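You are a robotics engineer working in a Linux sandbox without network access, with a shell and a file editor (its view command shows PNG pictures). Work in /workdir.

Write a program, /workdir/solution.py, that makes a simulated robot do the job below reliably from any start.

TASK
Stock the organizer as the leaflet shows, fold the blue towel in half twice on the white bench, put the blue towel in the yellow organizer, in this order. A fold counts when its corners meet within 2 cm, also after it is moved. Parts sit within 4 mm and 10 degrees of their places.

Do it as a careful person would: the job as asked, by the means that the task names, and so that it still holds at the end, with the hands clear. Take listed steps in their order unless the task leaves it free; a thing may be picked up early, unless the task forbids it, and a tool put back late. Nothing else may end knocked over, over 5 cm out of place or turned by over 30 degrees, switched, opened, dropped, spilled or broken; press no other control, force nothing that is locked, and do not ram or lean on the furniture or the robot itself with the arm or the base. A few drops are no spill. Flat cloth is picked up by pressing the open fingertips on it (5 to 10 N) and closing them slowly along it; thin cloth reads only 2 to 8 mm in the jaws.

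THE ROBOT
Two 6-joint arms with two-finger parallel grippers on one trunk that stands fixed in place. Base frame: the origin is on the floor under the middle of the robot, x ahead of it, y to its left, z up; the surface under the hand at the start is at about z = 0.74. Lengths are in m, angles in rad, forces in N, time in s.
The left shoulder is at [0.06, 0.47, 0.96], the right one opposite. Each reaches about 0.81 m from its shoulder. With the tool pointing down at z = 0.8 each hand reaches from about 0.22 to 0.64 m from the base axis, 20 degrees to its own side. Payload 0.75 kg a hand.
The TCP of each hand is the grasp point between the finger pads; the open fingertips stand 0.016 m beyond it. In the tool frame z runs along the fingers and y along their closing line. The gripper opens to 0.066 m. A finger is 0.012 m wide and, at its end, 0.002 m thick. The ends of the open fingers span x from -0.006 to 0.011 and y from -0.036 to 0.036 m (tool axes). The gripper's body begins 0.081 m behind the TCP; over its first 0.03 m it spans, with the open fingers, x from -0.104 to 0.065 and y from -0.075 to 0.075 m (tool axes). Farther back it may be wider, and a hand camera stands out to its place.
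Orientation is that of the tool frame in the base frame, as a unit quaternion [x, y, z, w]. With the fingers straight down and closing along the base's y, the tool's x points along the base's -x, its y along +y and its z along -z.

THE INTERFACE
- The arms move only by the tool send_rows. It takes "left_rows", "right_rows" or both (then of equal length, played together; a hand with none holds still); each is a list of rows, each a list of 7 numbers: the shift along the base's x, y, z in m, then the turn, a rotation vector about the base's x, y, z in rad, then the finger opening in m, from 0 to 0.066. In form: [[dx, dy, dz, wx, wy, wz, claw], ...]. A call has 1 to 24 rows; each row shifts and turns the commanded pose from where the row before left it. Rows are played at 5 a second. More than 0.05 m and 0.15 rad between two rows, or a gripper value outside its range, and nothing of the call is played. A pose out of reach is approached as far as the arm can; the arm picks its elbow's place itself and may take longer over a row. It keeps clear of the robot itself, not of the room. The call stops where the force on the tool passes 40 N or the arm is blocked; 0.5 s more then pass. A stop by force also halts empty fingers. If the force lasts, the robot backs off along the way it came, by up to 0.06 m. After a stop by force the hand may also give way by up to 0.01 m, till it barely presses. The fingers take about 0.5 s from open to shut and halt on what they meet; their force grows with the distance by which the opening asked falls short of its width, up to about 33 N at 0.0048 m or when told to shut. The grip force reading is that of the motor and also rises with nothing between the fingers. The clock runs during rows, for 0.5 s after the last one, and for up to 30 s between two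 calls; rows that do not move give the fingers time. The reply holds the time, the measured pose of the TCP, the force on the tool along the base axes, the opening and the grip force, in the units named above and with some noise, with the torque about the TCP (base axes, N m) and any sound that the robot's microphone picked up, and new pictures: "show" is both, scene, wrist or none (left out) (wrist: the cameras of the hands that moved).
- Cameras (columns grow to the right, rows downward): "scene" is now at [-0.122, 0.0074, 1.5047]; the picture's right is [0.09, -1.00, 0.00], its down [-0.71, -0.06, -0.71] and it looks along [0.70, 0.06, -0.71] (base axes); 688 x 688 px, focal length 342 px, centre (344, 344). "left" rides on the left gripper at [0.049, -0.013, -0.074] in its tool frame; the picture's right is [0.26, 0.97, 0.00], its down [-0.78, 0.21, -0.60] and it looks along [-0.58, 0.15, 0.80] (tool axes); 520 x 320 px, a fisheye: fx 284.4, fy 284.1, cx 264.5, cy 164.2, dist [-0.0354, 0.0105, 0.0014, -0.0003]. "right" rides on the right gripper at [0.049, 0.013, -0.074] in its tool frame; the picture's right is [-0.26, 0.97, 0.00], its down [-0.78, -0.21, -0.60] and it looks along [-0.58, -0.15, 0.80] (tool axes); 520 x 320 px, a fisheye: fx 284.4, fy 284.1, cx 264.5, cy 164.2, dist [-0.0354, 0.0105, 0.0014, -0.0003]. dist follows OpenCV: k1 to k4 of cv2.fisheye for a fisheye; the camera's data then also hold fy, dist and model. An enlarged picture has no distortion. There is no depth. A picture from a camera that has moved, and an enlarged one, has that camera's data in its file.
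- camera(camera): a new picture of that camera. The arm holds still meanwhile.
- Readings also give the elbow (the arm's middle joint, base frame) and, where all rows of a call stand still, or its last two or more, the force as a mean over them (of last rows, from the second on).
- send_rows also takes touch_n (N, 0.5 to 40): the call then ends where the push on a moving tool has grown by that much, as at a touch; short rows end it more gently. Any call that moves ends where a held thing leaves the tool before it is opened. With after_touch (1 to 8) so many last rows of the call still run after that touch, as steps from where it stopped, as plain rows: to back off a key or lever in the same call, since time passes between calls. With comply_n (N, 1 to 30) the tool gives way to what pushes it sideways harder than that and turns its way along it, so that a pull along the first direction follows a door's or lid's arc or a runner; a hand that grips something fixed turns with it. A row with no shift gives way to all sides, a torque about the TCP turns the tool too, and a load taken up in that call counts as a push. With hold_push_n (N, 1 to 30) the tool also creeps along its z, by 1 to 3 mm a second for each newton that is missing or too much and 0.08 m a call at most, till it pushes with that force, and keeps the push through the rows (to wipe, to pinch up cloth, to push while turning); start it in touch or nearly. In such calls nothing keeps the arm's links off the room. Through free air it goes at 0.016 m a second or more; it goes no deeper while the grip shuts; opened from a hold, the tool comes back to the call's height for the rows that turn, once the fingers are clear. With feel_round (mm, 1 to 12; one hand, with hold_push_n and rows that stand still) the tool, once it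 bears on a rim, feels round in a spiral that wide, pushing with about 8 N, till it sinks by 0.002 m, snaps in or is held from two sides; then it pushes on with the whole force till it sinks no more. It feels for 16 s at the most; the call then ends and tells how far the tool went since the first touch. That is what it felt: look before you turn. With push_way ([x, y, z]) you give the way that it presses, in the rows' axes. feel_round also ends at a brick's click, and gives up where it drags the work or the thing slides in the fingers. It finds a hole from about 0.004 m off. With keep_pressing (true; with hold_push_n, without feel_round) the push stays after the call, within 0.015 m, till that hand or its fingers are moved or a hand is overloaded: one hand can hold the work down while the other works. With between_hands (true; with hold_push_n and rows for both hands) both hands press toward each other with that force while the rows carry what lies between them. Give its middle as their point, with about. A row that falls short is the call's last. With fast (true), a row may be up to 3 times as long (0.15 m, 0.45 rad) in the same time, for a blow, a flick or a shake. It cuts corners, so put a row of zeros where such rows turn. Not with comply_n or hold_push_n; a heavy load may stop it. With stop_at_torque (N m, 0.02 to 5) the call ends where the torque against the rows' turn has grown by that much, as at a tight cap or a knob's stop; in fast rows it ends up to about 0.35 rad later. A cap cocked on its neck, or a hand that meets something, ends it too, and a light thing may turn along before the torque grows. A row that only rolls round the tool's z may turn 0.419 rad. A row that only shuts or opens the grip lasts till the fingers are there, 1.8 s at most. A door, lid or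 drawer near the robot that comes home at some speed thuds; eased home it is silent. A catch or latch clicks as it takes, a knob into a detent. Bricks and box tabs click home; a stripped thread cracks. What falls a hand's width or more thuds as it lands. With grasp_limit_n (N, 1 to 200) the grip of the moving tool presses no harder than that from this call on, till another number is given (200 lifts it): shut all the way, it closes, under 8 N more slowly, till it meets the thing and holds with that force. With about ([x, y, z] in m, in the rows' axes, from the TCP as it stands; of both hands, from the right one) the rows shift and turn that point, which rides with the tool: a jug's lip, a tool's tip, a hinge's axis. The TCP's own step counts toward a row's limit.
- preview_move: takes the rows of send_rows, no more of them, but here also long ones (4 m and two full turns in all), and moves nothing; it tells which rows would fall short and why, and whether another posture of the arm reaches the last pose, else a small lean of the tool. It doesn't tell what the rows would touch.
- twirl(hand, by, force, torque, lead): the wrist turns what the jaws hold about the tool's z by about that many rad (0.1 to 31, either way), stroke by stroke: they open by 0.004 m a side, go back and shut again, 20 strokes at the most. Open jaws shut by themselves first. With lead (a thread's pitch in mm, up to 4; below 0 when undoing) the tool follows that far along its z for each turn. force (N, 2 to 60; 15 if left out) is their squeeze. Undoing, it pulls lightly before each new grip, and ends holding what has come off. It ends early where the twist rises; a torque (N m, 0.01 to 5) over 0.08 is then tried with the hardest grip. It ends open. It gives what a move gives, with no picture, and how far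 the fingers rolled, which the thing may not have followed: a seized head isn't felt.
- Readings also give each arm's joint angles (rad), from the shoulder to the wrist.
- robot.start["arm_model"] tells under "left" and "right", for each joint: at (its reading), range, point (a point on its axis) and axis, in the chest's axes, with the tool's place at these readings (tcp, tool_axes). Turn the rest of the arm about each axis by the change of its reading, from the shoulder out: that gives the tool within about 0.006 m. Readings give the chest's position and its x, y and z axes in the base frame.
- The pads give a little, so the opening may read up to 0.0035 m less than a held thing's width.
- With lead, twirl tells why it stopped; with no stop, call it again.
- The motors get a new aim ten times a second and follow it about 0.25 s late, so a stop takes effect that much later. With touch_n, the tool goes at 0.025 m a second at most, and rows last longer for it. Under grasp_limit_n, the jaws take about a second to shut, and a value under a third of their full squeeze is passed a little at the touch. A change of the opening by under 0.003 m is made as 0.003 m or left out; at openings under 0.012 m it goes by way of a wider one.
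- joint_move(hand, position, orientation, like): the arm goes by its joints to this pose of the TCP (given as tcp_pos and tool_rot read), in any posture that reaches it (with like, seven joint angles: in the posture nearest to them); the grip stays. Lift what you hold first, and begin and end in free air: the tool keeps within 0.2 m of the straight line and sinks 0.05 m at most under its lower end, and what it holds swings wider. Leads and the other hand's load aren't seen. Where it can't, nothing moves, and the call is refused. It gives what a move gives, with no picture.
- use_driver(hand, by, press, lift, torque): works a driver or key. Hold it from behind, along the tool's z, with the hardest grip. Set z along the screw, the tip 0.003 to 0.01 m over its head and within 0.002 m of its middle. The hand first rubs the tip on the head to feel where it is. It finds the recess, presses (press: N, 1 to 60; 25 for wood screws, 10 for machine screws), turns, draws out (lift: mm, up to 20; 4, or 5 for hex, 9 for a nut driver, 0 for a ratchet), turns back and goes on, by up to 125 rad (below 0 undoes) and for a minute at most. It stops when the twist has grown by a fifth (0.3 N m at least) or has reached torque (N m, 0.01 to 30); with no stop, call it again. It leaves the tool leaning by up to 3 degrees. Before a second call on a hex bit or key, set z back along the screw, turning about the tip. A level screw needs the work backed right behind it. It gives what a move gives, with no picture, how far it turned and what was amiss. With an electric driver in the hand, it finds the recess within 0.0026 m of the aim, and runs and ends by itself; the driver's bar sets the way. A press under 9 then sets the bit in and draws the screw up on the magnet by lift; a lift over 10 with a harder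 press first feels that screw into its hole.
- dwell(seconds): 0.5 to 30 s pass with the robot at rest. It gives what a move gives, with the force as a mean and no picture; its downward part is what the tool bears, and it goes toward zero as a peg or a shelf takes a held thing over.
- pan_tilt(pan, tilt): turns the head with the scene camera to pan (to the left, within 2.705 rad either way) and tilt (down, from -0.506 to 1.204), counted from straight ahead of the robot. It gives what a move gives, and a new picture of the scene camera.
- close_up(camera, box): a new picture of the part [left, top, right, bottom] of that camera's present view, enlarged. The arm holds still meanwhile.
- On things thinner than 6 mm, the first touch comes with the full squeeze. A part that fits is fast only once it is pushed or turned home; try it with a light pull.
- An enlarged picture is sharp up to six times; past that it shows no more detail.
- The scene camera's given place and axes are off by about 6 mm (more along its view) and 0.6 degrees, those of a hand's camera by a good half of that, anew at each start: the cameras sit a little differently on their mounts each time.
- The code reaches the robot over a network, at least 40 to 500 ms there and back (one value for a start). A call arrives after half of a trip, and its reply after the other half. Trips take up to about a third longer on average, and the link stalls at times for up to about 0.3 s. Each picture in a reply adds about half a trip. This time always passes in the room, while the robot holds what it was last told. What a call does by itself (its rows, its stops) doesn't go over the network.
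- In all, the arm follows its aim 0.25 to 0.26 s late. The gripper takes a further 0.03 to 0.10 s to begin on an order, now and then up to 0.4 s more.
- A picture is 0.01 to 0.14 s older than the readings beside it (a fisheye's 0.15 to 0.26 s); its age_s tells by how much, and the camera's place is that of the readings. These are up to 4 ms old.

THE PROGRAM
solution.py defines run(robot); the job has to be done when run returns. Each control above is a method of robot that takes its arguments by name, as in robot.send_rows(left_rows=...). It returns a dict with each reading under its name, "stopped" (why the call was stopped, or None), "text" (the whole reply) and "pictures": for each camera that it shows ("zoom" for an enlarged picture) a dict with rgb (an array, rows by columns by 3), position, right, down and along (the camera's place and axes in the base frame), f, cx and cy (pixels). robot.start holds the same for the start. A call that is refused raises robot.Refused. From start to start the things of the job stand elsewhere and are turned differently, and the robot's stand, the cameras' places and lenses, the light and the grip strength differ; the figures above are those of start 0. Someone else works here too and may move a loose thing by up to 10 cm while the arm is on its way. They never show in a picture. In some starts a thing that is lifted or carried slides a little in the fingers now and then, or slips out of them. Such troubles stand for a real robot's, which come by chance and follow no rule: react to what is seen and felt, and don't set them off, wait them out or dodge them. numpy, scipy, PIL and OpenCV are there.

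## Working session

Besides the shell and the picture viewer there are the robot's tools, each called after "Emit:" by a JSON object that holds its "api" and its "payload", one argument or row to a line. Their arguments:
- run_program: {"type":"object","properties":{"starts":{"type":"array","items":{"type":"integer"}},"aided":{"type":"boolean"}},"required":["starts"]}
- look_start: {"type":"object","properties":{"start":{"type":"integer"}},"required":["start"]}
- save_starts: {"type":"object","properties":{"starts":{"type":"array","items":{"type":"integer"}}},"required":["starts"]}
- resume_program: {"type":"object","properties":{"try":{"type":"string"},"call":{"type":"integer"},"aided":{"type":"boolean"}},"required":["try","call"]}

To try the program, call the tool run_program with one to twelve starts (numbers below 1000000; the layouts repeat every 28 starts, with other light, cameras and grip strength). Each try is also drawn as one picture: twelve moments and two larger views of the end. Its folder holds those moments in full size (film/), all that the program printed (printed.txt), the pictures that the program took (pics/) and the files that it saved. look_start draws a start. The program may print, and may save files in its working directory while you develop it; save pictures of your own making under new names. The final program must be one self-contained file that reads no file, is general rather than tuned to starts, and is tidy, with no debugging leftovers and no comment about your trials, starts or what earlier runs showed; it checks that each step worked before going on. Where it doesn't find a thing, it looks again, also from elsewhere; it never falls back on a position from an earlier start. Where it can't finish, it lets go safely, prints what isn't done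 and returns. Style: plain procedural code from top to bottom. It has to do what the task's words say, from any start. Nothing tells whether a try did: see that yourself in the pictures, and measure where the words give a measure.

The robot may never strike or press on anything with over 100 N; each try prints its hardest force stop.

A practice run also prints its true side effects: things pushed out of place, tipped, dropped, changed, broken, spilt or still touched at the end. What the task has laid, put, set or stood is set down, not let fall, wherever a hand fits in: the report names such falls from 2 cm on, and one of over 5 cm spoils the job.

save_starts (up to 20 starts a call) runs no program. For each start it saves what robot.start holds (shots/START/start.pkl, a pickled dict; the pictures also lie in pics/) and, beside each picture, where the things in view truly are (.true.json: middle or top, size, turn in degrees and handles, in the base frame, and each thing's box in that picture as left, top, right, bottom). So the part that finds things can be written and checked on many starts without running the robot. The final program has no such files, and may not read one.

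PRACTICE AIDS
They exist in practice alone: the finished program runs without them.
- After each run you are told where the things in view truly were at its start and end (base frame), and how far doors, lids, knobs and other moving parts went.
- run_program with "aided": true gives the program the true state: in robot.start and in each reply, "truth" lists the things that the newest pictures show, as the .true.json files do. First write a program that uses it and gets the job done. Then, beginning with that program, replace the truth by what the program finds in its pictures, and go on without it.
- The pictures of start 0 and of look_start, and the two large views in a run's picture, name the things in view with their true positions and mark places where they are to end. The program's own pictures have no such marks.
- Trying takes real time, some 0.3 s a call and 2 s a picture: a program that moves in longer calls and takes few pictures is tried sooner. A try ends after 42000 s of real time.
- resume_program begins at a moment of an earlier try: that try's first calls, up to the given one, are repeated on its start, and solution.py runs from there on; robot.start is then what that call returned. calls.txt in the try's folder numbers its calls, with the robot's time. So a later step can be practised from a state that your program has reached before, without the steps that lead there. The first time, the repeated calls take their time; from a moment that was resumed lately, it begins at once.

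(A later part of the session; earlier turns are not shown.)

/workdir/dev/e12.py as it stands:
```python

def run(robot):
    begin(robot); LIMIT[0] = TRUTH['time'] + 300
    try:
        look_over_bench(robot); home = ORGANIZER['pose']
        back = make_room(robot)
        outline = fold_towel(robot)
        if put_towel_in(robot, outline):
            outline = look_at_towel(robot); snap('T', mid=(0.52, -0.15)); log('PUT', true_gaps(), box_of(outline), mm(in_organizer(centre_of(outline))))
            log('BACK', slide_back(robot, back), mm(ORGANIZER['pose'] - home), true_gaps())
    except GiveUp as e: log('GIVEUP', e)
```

View /workdir/view/a.png

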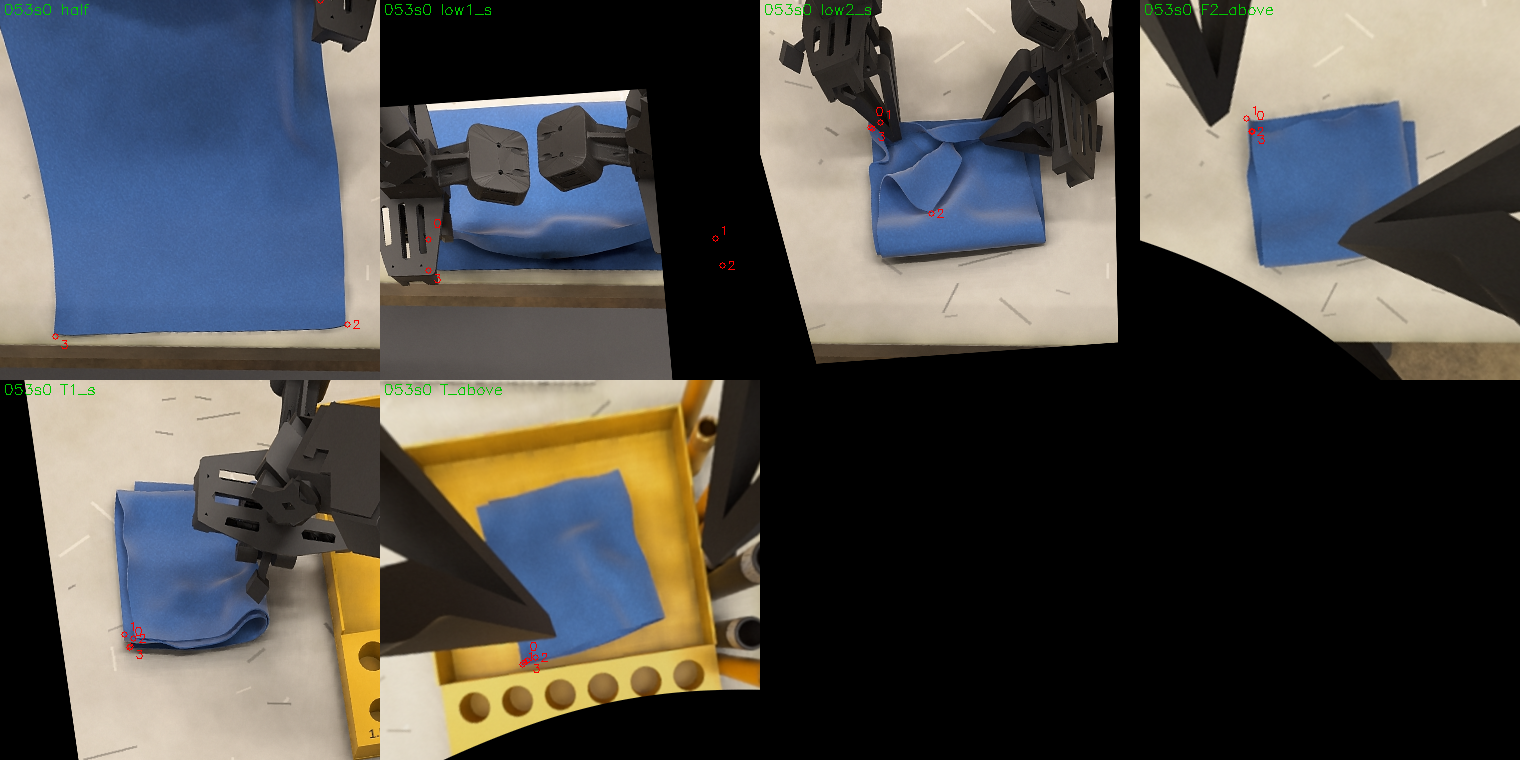

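```bash
cd /workdir; ls dev | tr '\n' ' '; wc -l dev/p*.py dev/x_*.py dev/e27.py dev/e12.py; cat dev/b.sh; cat dev/e27.py
```

```text
an1.py an2.py an3.py an4.py an5.py an6.py an7.py an8.py b.sh base.py c1.py c2.py c3.py c4.py c5.py cal0.py cal1.py cloth.py copt.py crop.py cz.py e1.py e10.py e11.py e12.py e13.py e14.py e15.py e16.py e17.py e18.py e19.py e2.py e20.py e21.py e22.py e23.py e24.py e25.py e27.py e3.py e4.py e5.py e6.py e7.py e8.py e9.py jit.py kin0.py kv.py lib.py mock.py mont.py motion.py mv.py old old_p5_026.py old_p6_045.py old_p6_048.py old_p6_052.py p1_core.py p2_see.py p3_stock.py p4_slide.py p5_towel.py p6_fold.py pm.py queue.json s1.py sc.py sheet0.py show.py t1.py t12.py t14.py t18.py t22.py t24.py t25.py t_push.py tops.py tv.py tx1.py tx2.py tx3.py v1.py v10.py v11.py v2.py v3.py v30.py v4.py v5.py v6.py v7.py v8.py v9.py wv.py x_dev.py x_resume.py x_towel.py y_grips.py y_hem.py y_nip2.py y_scoop.py    482 dev/p1_core.py
   372 dev/p2_see.py
   497 dev/p3_stock.py
   132 dev/p4_slide.py
   574 dev/p5_towel.py
   297 dev/p6_fold.py
     8 dev/pm.py
    65 dev/x_dev.py
    28 dev/x_resume.py
    31 dev/x_towel.py
    20 dev/e27.py
    11 dev/e12.py
  2517 total
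#!/bin/bash
# b.sh expfile... : build solution.py from the parts + dev helpers + experiment
cd /workdir; cat dev/p[0-8]_*.py dev/x_*.py > solution.py; for f in "$@"; do cat dev/$f >> solution.py; done

VAR = ['']; PAR = {}
def pop():
    Q = json.load(open('/workdir/dev/queue.json'))
    if 'mock' not in os.getcwd(): json.dump(Q[1:], open('/workdir/dev/queue.json', 'w'))
    return Q[int(os.environ.get('V', 0))]
def show(robot, tag):
    outline = look_at_towel(robot); snap(tag); log(tag, spread4(), true_gaps(), box_of(outline)); return outline
def finish(robot, outline):
    log('F2', spread4()); from_above(robot, outline, 'F2')
    log('put', put_towel_in(robot), spread4())
    from_above(robot, look_at_towel(robot), 'T', 'right')
    return True
def run(robot):
    v = VAR[0] = pop(); resumed(robot, '026_start0/top02.pkl' if 'all' in v else '026_start0/top03.pkl'); log('VARIANT', v); PAR.update(eval('dict(%s)' % v.split(':')[1]))
    for h in ARM: ARM[h]['camera'] = mounted(hand_view(robot, h), tcp(h))
    try:
        if 'all' in v: return fold_towel(robot)
        if fold_again(robot, look_at_towel(robot), 0.297): finish(robot, show(robot, 'F2'))
    except GiveUp as e: log('GIVEUP', e)
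```

```bash
cd /workdir; cat dev/p6_fold.py
```

```text
# ---------------------------------------------------------------- folding the towel

INSET = 0.022                # how far from its sides the towel's end is held


def full_edge(pair):
    """Which of the towel's sides lies flat between these corners, or None."""
    side = int(edge_length(pair) > 0.306)
    square = all(abs(corner['angle'] - np.pi / 2) < 0.4 for corner in pair.values())
    return side if square and -0.024 < edge_length(pair) - SIDES[side] < 0.012 else None


def curling(hand, point, inward, side, bite, roll, lean=0):
    """The grip on an edge: the finger on one side rests on the towel, the other comes up to it along the bench. Or None."""
    yaw, opening = bearing(inward) - side * np.pi / 2, bite + 0.014
    pose = level_tips(hand, at(point + (bite - opening / 2) * inward, CLOTH + 0.001), yaw, lean, 0.95)
    return pose and {'pose': rolled(pose, yaw, side * roll), 'yaw': yaw, 'lean': lean, 'opening': opening, 'drift': opening / 2 * inward}


def pair_grips(pair, layers):
    """Both hands' grips for the end between two flat corners, or None."""
    along, ahead = frame_of(pair)
    leans = {'left': np.interp(edge_length(pair), [0.14, 0.17, 0.2], [0.33, 0.15, 0]),      # which keep the hands apart
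             'right': np.interp(edge_length(pair), [0.2, 0.27], [0.72, 0])}
    grips = {hand: curling(hand, corner['point'] - SIDE[hand] * INSET * along, ahead, SIDE[hand], 0.036, 0.027 * layers, leans[hand])
             for hand, corner in pair.items()}
    return grips if all(grips[hand] and room_at(pair[hand]['point']) > 0.012 for hand in ARM) else None


def take_end(robot, pair, layers):
    """Looks at two flat corners from close by and takes the end between them. Tells whether it did."""
    for hand, camera in hover(robot, pair_grips(pair, layers)).items():
        seen = corner_in(camera, pair[hand])
        dump(camera, 'over_' + hand[0]); log('   over', hand, seen is not None and (mm(seen - pair[hand]['point']), nearest_true(at(seen, CLOTH))))
        if seen is None or norm(seen - pair[hand]['point']) > 0.02:
            return False
        pair[hand]['point'] = seen
    grips = pair_grips(pair, layers)
    return grips is not None and close_on_cloth(robot, grips, PAR.get('push', 10), 0.006)


def lead_end(robot, frame, stations, step=0.02):
    """Leads the held end through stations: the way ahead of a left corner (x, y, heading), the height and the hands' pitch."""
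    width = norm(tips('left') - tips('right'))
    return lead_cloth(robot, {hand: [[*on_organizer((x, -INSET - k * width), BENCH + z, frame), frame[2] - SIDE[hand] * np.pi / 2,
                                      ARM[hand]['lean'], pitch / (1 + k)] for x, z, pitch in stations]
                              for k, hand in enumerate(ARM)}, step)


def lay_end(robot, frame, way, level, pitch):
    """Lowers the held end, going ahead or back, lets it fall on the end that lies and sweeps it flat with the trailing fingers."""
    for short, z in ((0.036, 0.008), (PAR.get('a', 0.027), 0)):
        lead_end(robot, frame, [(-way * short, level + z, pitch)], 0.013)
    tell(robot, frame, 'low%d' % (1 + (way > 0)), list(ARM) if way < 0 else ['left'])
    shift = at(0.012 * way * heading(frame[2]), 0.004)
    send(robot, {hand: [(share * shift, DOWN) for share in (0, 0.2, 0.6, 1, 1)] for hand in ARM},
         {hand: [0.012, 0.035, 0.05, 0.05] for hand in ARM})
    lead_end(robot, frame, [(-0.01 * way, level, 0), (0.022 * way, level - 0.002, 0)], 0.013)
    leave_cloth(robot, list(ARM))


def fold_first(robot, pair, length):
    """Hangs the towel from this end, lays half of it down and brings the end onto the one that lies. Tells whether it did."""
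    def frame():
        middle, (along, ahead) = (lying['left']['point'] + lying['right']['point']) / 2, frame_of(lying)
        return np.r_[middle + (width / 2 + INSET) * along, bearing(ahead)]

    if not take_end(robot, pair, 1):
        return False
    width = norm((tips('left') - tips('right'))[:2])
    lying = hang_and_lay(robot, width, length - 0.018, fold_corner()[1] + edge_length(pair) / 2 + 0.01)
    width = norm((tips('left') - tips('right'))[:2])
    if (lying is None or abs(edge_length(lying) - edge_length(pair)) > 0.03
            or not lead_end(robot, frame(), [(0.1, 0.065, -0.15), (0.055, 0.032, -0.15)])):
        lay_rest(robot, lying)
        return False
    for hand in ARM:
        camera = hand_view(robot, hand)
        seen = corner_in(camera, lying[hand])
        dump(camera, 'again_' + hand[0]); log('   again', hand, seen is not None and (mm(seen - lying[hand]['point']), nearest_true(at(seen, CLOTH))))
        lying[hand]['point'] = lying[hand]['point'] if seen is None else seen
    lay_end(robot, frame(), -1, 0.013, -0.15)
    TOWEL['middle'] = on_organizer((length / 4, -edge_length(lying) / 2), 0, frame())[:2]
    return True


def far_end(camera, guess, width):
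    """The far left corner (x, y, heading) of the half that lies, from its far edge and the sides next to it."""
    blue = is_blue(camera['rgb'])
    bare = ~blue & (cv2.GaussianBlur(camera['rgb'], (0, 0), 1).mean(2) > 0.45 * WHITE['scene'].mean())
    shades = cv2.GaussianBlur(np.dstack([blue, bare]).astype(np.float32), (0, 0), 2)
    marks = np.array([(0, -y, 1, 0, 1) for y in np.arange(0.004, width - 0.02, 0.004)]
                     + [(-x, y, 0, side, weight * (1.5 - x / 0.06)) for x in np.arange(0.004, 0.08, 0.004)
                        for y, side, weight in ((0, 1, 1), (-width, -1, 0.4))])

    def score(poses):
        inside, outside = (sample(camera, on_organizer(marks[:, :2] + way * marks[:, 2:4], CLOTH + 0.002, poses), shades)
                           for way in (-0.0025, 0.0025))
        return (inside[..., 0] * outside[..., 1]) @ marks[:, 4]

    steps = np.meshgrid(np.arange(-0.06, 0.061, 0.004), np.arange(-0.04, 0.041, 0.004), np.arange(-0.45, 0.46, 0.05))
    poses = guess + np.stack(steps, -1).reshape(-1, 3)
    pose, best = climb(score, poses[np.argmax(score(poses))], [0.002, 0.002, 0.025])
    log('   far end', mm(pose), '%.1f' % best, nearest_true(at(pose, CLOTH)))
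    return pose if best > 10 else guess.copy()


def fold_second(robot, pair, length, breadth):
    """Takes both layers by their near end and turns them over onto the far end, like a page. Tells whether it did."""
    if not take_end(robot, pair, 2):
        return False
    back = length - 0.055
    guess = np.array([max(TOP['edges'][0] + length / 2 + 0.015, 0.25 + back), tips('left')[1] + INSET, -0.03])
    held = lead_end(robot, guess, [(tips('left')[0] - guess[0] - 0.015, 0.04, -0.1), (-back, 0.085, 0)])
    camera = scene_zoom(robot, on_organizer((-0.05, -0.07), CLOTH + 0.02, guess), 0.17); dump(camera, 'up_s')
    corner = far_end(camera, guess, breadth)
    tell(robot, corner, 'held', ['left'])
    if not held or not lead_end(robot, corner, [(0.01 - length / 2, 0.088, 0.1), (-0.09, 0.06, 0.25), (-0.055, 0.035, 0.3)]):
        lead_end(robot, guess, [(-back, 0.08, 0), (-back, 0.02, 0)])
        let_go(robot, list(ARM), 0.05)
        return False
    camera = hand_view(robot, 'left'); dump(camera, 'near_l')
    seen = corner_in(camera, {'point': corner[:2], 'inward': -heading(corner[2] + np.pi / 4)})
    log('   corner', seen is not None and (mm(seen - corner[:2]), nearest_true(at(seen, CLOTH))))
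    corner[:2] = corner[:2] if seen is None else seen
    lay_end(robot, corner, 1, 0.016, 0.3)
    TOWEL['middle'] = on_organizer((-length / 4, -breadth / 2), 0, corner)[:2]
    return True


def turn_to(robot, outline, front, goal, place, within=0.25):
    """Shoves the folded towel to a place, with the side that faces the heading front toward the heading goal.
    Returns its outline and that side's heading."""
    for _ in range(3):
        middle, _, _, angle = box_of(outline)
        front += wrap(4 * (angle - front)) / 4
        turn = wrap(goal - front)
        if abs(turn) < within and norm(place - middle) < 0.03:
            break
        if not any(shove(robot, middle, middle + share * (place - middle), turn) for share in (1, 0.7, 0.4, 0)):
            shove(robot, middle, place, 0)
            turn = 0
        outline, front = look_at_towel(robot), front + turn
        log('  TURNED', true_gaps(), box_of(outline))
    return outline, front + wrap(4 * (box_of(outline)[3] - front)) / 4


def fold_again(robot, outline, length):
    """Turns the folded towel so that its open side faces left, and folds it from its near end. Tells whether it did."""
    place = fold_corner() + [length / 2 + 0.005, 0.11]
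    outline, _ = turn_to(robot, outline, 0, -np.pi / 2, place)
    for _ in range(2):
        pair = near_corners(outline)
        snap('turned')
        if pair_grips(pair, 2) is not None and fold_second(robot, pair, length, box_of(outline)[2] - 0.003):
            return True
        outline = look_at_towel(robot)
        if not is_folded(outline, 1):
            break
    return False


def is_folded(outline, times):
    """Whether the outline is that of the towel folded so many times."""
    _, long, short, _ = box_of(outline)
    sizes = [SIDES / [1, 2], SIDES[::-1] / [1, 2]] if times == 1 else [SIDES[::-1] / 2]
    over = [np.array([long, short]) - size for size in sizes]
    return area_of(outline) > 0.86 * long * short and any((-0.015 < more).all() and (more < 0.02 + 0.006 * times).all() for more in over)


def open_towel(robot, outline, state):
    """Does one thing toward laying the towel flat: spreads it from two corners, drags it by one or shakes it out."""
    score, pair = best_pair(outline)
    drag = plan_drag(outline, state['drags']) if score < 0.3 * 0.75 ** len(state['drags']) else None
    state['tries'] += 1
    if (state['tries'] > 4 and score < 0.5) or state['tries'] > 7 or (drag is None and score < 0.1):
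        snap('shake %.2f' % score)
        shake_out(robot, outline)
        state.update(drags=[], tries=0)
    elif drag is not None:
        snap('drag %.2f' % score, [(drag['corner']['point'], drag['end'])])
        if not drag_towel(robot, drag):
            return
        state['drags'] = [(rot_z(drag['turn'])[:2, :2] @ way, 0.6 * weight) for way, weight in state['drags'] + [(-unit(drag['body']), 1.6)]]
    else:
        snap('pair %.2f' % score, [(pair['right']['point'], pair['left']['point'])])
        if not spread_towel(robot, pair):
            return
        state.update(drags=[], spread=True)
    TOWEL['missed'].clear()


def fold_towel(robot):
    """Opens the heap and folds the towel twice. Tells whether the folds came out right."""
    state = {'drags': [], 'tries': 0}
    for _ in range(40):
        outline = look_at_towel(robot)
        pair, spread = near_corners(outline), state.pop('spread', False)
        log('LOOK', 'area %.2f' % (area_of(outline) / SIDES.prod()), mm(edge_length(pair)), ['%.0f' % np.degrees(c['angle']) for c in pair.values()], [mm(c['straight']) for c in pair.values()], mm(pair['right']['point']), pair_grips(pair, 1) is not None)
        if (full_edge(pair) is None or area_of(outline) < (0.45 if spread else 0.7) * SIDES.prod()
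                or min(min(corner['straight']) for corner in pair.values()) < 0.04 or pair_grips(pair, 1) is None):
            open_towel(robot, outline, state)
            continue
        snap('fold', [(pair['right']['point'], pair['left']['point'])])
        width, length = np.roll(SIDES, full_edge(pair))
        if not fold_first(robot, pair, length):
            state['spread'] = True
            continue
        outline = look_at_towel(robot)
        snap('F1'); log('FOLD1', true_gaps(), box_of(outline), is_folded(outline, 1))
        if is_folded(outline, 1) and fold_again(robot, outline, width):
            outline = look_at_towel(robot)
            snap('F2'); log('FOLD2', true_gaps(), box_of(outline), is_folded(outline, 2))
            return finish(robot, outline)  #dev
        state['tries'] = 0
    return False


# ---------------------------------------------------------------- putting the towel away

TRAY, HALF_TRAY = np.array([0.055, 0]), np.array([0.106, 0.123])


def tray_entry():
    """The heading over the tray's nearest free wall, and how far that wall is from the tray's middle."""
    walls = ((-np.pi / 2, HALF_TRAY[1]), (np.pi, HALF_TRAY[0]), (np.pi / 2, HALF_TRAY[1]))
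    return min(((wrap(ORGANIZER['pose'][2] + way), half) for way, half in walls), key=lambda wall: abs(wall[0] + np.pi / 2))


def crease_grip(point, front, bite=0.02):
    return curling('right', point, -heading(front), 1, bite, PAR.get('troll', 0.2))


def edge_in(camera, point, front):
    """How far beyond a point a camera shows the towel's edge that faces this heading. Or None."""
    steps = np.stack(np.meshgrid(np.arange(0.025, -0.025, -0.0005), np.arange(-0.03, 0.03, 0.001)), -1)
    blue = is_blue(sample(camera, on_organizer(steps, CLOTH + 0.005, np.r_[point, front])))
    rows = blue.any(1) & ~blue[:, 0]
    return np.percentile(steps[0, np.argmax(blue[rows], 1), 0], 75) if rows.sum() > 15 else None


def take_crease(robot, outline, front):
    """Takes the folded towel by the very edge of the crease that faces this heading. Tells whether it holds it."""
    middle, way = box_of(outline)[0], heading(front)
    point = middle + ((outline - middle) @ way)[np.abs(cross(way, outline - middle)) < 0.01].max() * way
    for bite in (PAR.get('tbite', 0.02), 0.027):
        grip = crease_grip(point, front, bite)
        beyond = grip and edge_in(hover(robot, {'right': grip})['right'], point, front)
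        log('   crease', beyond)
        point = point + (beyond or 0) * way
        grip = crease_grip(point, front, bite)
        if beyond is not None and grip and close_on_cloth(robot, {'right': grip}, 8, 0.006):
            return True
    return False


def draw_into_tray(robot, depth):
    """Draws the held towel, which is so deep, over the wall into the tray and lets go."""
    (entry, half), tray = tray_entry(), on_organizer(TRAY + [0.006, 0], 0)[:2]
    peek(robot, 'T1', ['right'])
    stations = ((-half - 0.027, 0.8), (-0.05, 0.8), (depth / 2 - 0.01, 0.78), (depth / 2 - 0.01, FLOOR + 0.012))
    lead_cloth(robot, {'right': [[*tips('right')[:2], 0.785, ARM['right']['yaw']]]
                       + [[*(tray + along * heading(entry)), z, entry + np.pi / 2] for along, z in stations]}, 0.02)
    peek(robot, 'T3', ['right'])
    let_go(robot, ['right'], 0.036)
    TOWEL['middle'] = tray


def beyond_tray(outline):
    """How far the outline reaches over the tray's walls."""
    return (np.abs(in_organizer(outline) - TRAY) - HALF_TRAY).max()


def put_towel_in(robot):
    """Puts the folded towel, whose last crease faces the robot, in the tray. Tells whether it lies within the walls."""
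    front, outline = np.pi, look_at_towel(robot)
    for _ in range(6):
        (entry, half), tray, middle = tray_entry(), on_organizer(TRAY, 0)[:2], box_of(outline)[0]
        if beyond_tray(outline) < 0.006:
            return True
        if beyond_tray(middle[None]) < -0.03:
            shove(robot, middle, tray, 0, FLOOR + 0.002)
        else:
            if organizer_gap(outline).min() > -0.02:
                place = tray - (half + 0.125) * heading(entry)
                while crease_grip(place + 0.11 * heading(entry) + [0.02, 0.02], entry) is None and place[0] > 0.4:
                    place = place - [0.01, 0]
                outline, front = turn_to(robot, outline, front, entry, place, 0.2)
                snap('staged')
            front += wrap(4 * (box_of(outline)[3] - front)) / 4
            if take_crease(robot, outline, front):
                draw_into_tray(robot, np.ptp(outline @ heading(front)))
        outline = look_at_towel(robot)
        snap('T', mid=(0.52, -0.15)); log('PUT', true_gaps(), box_of(outline), mm(beyond_tray(outline)))
    return beyond_tray(outline) < 0.006
```

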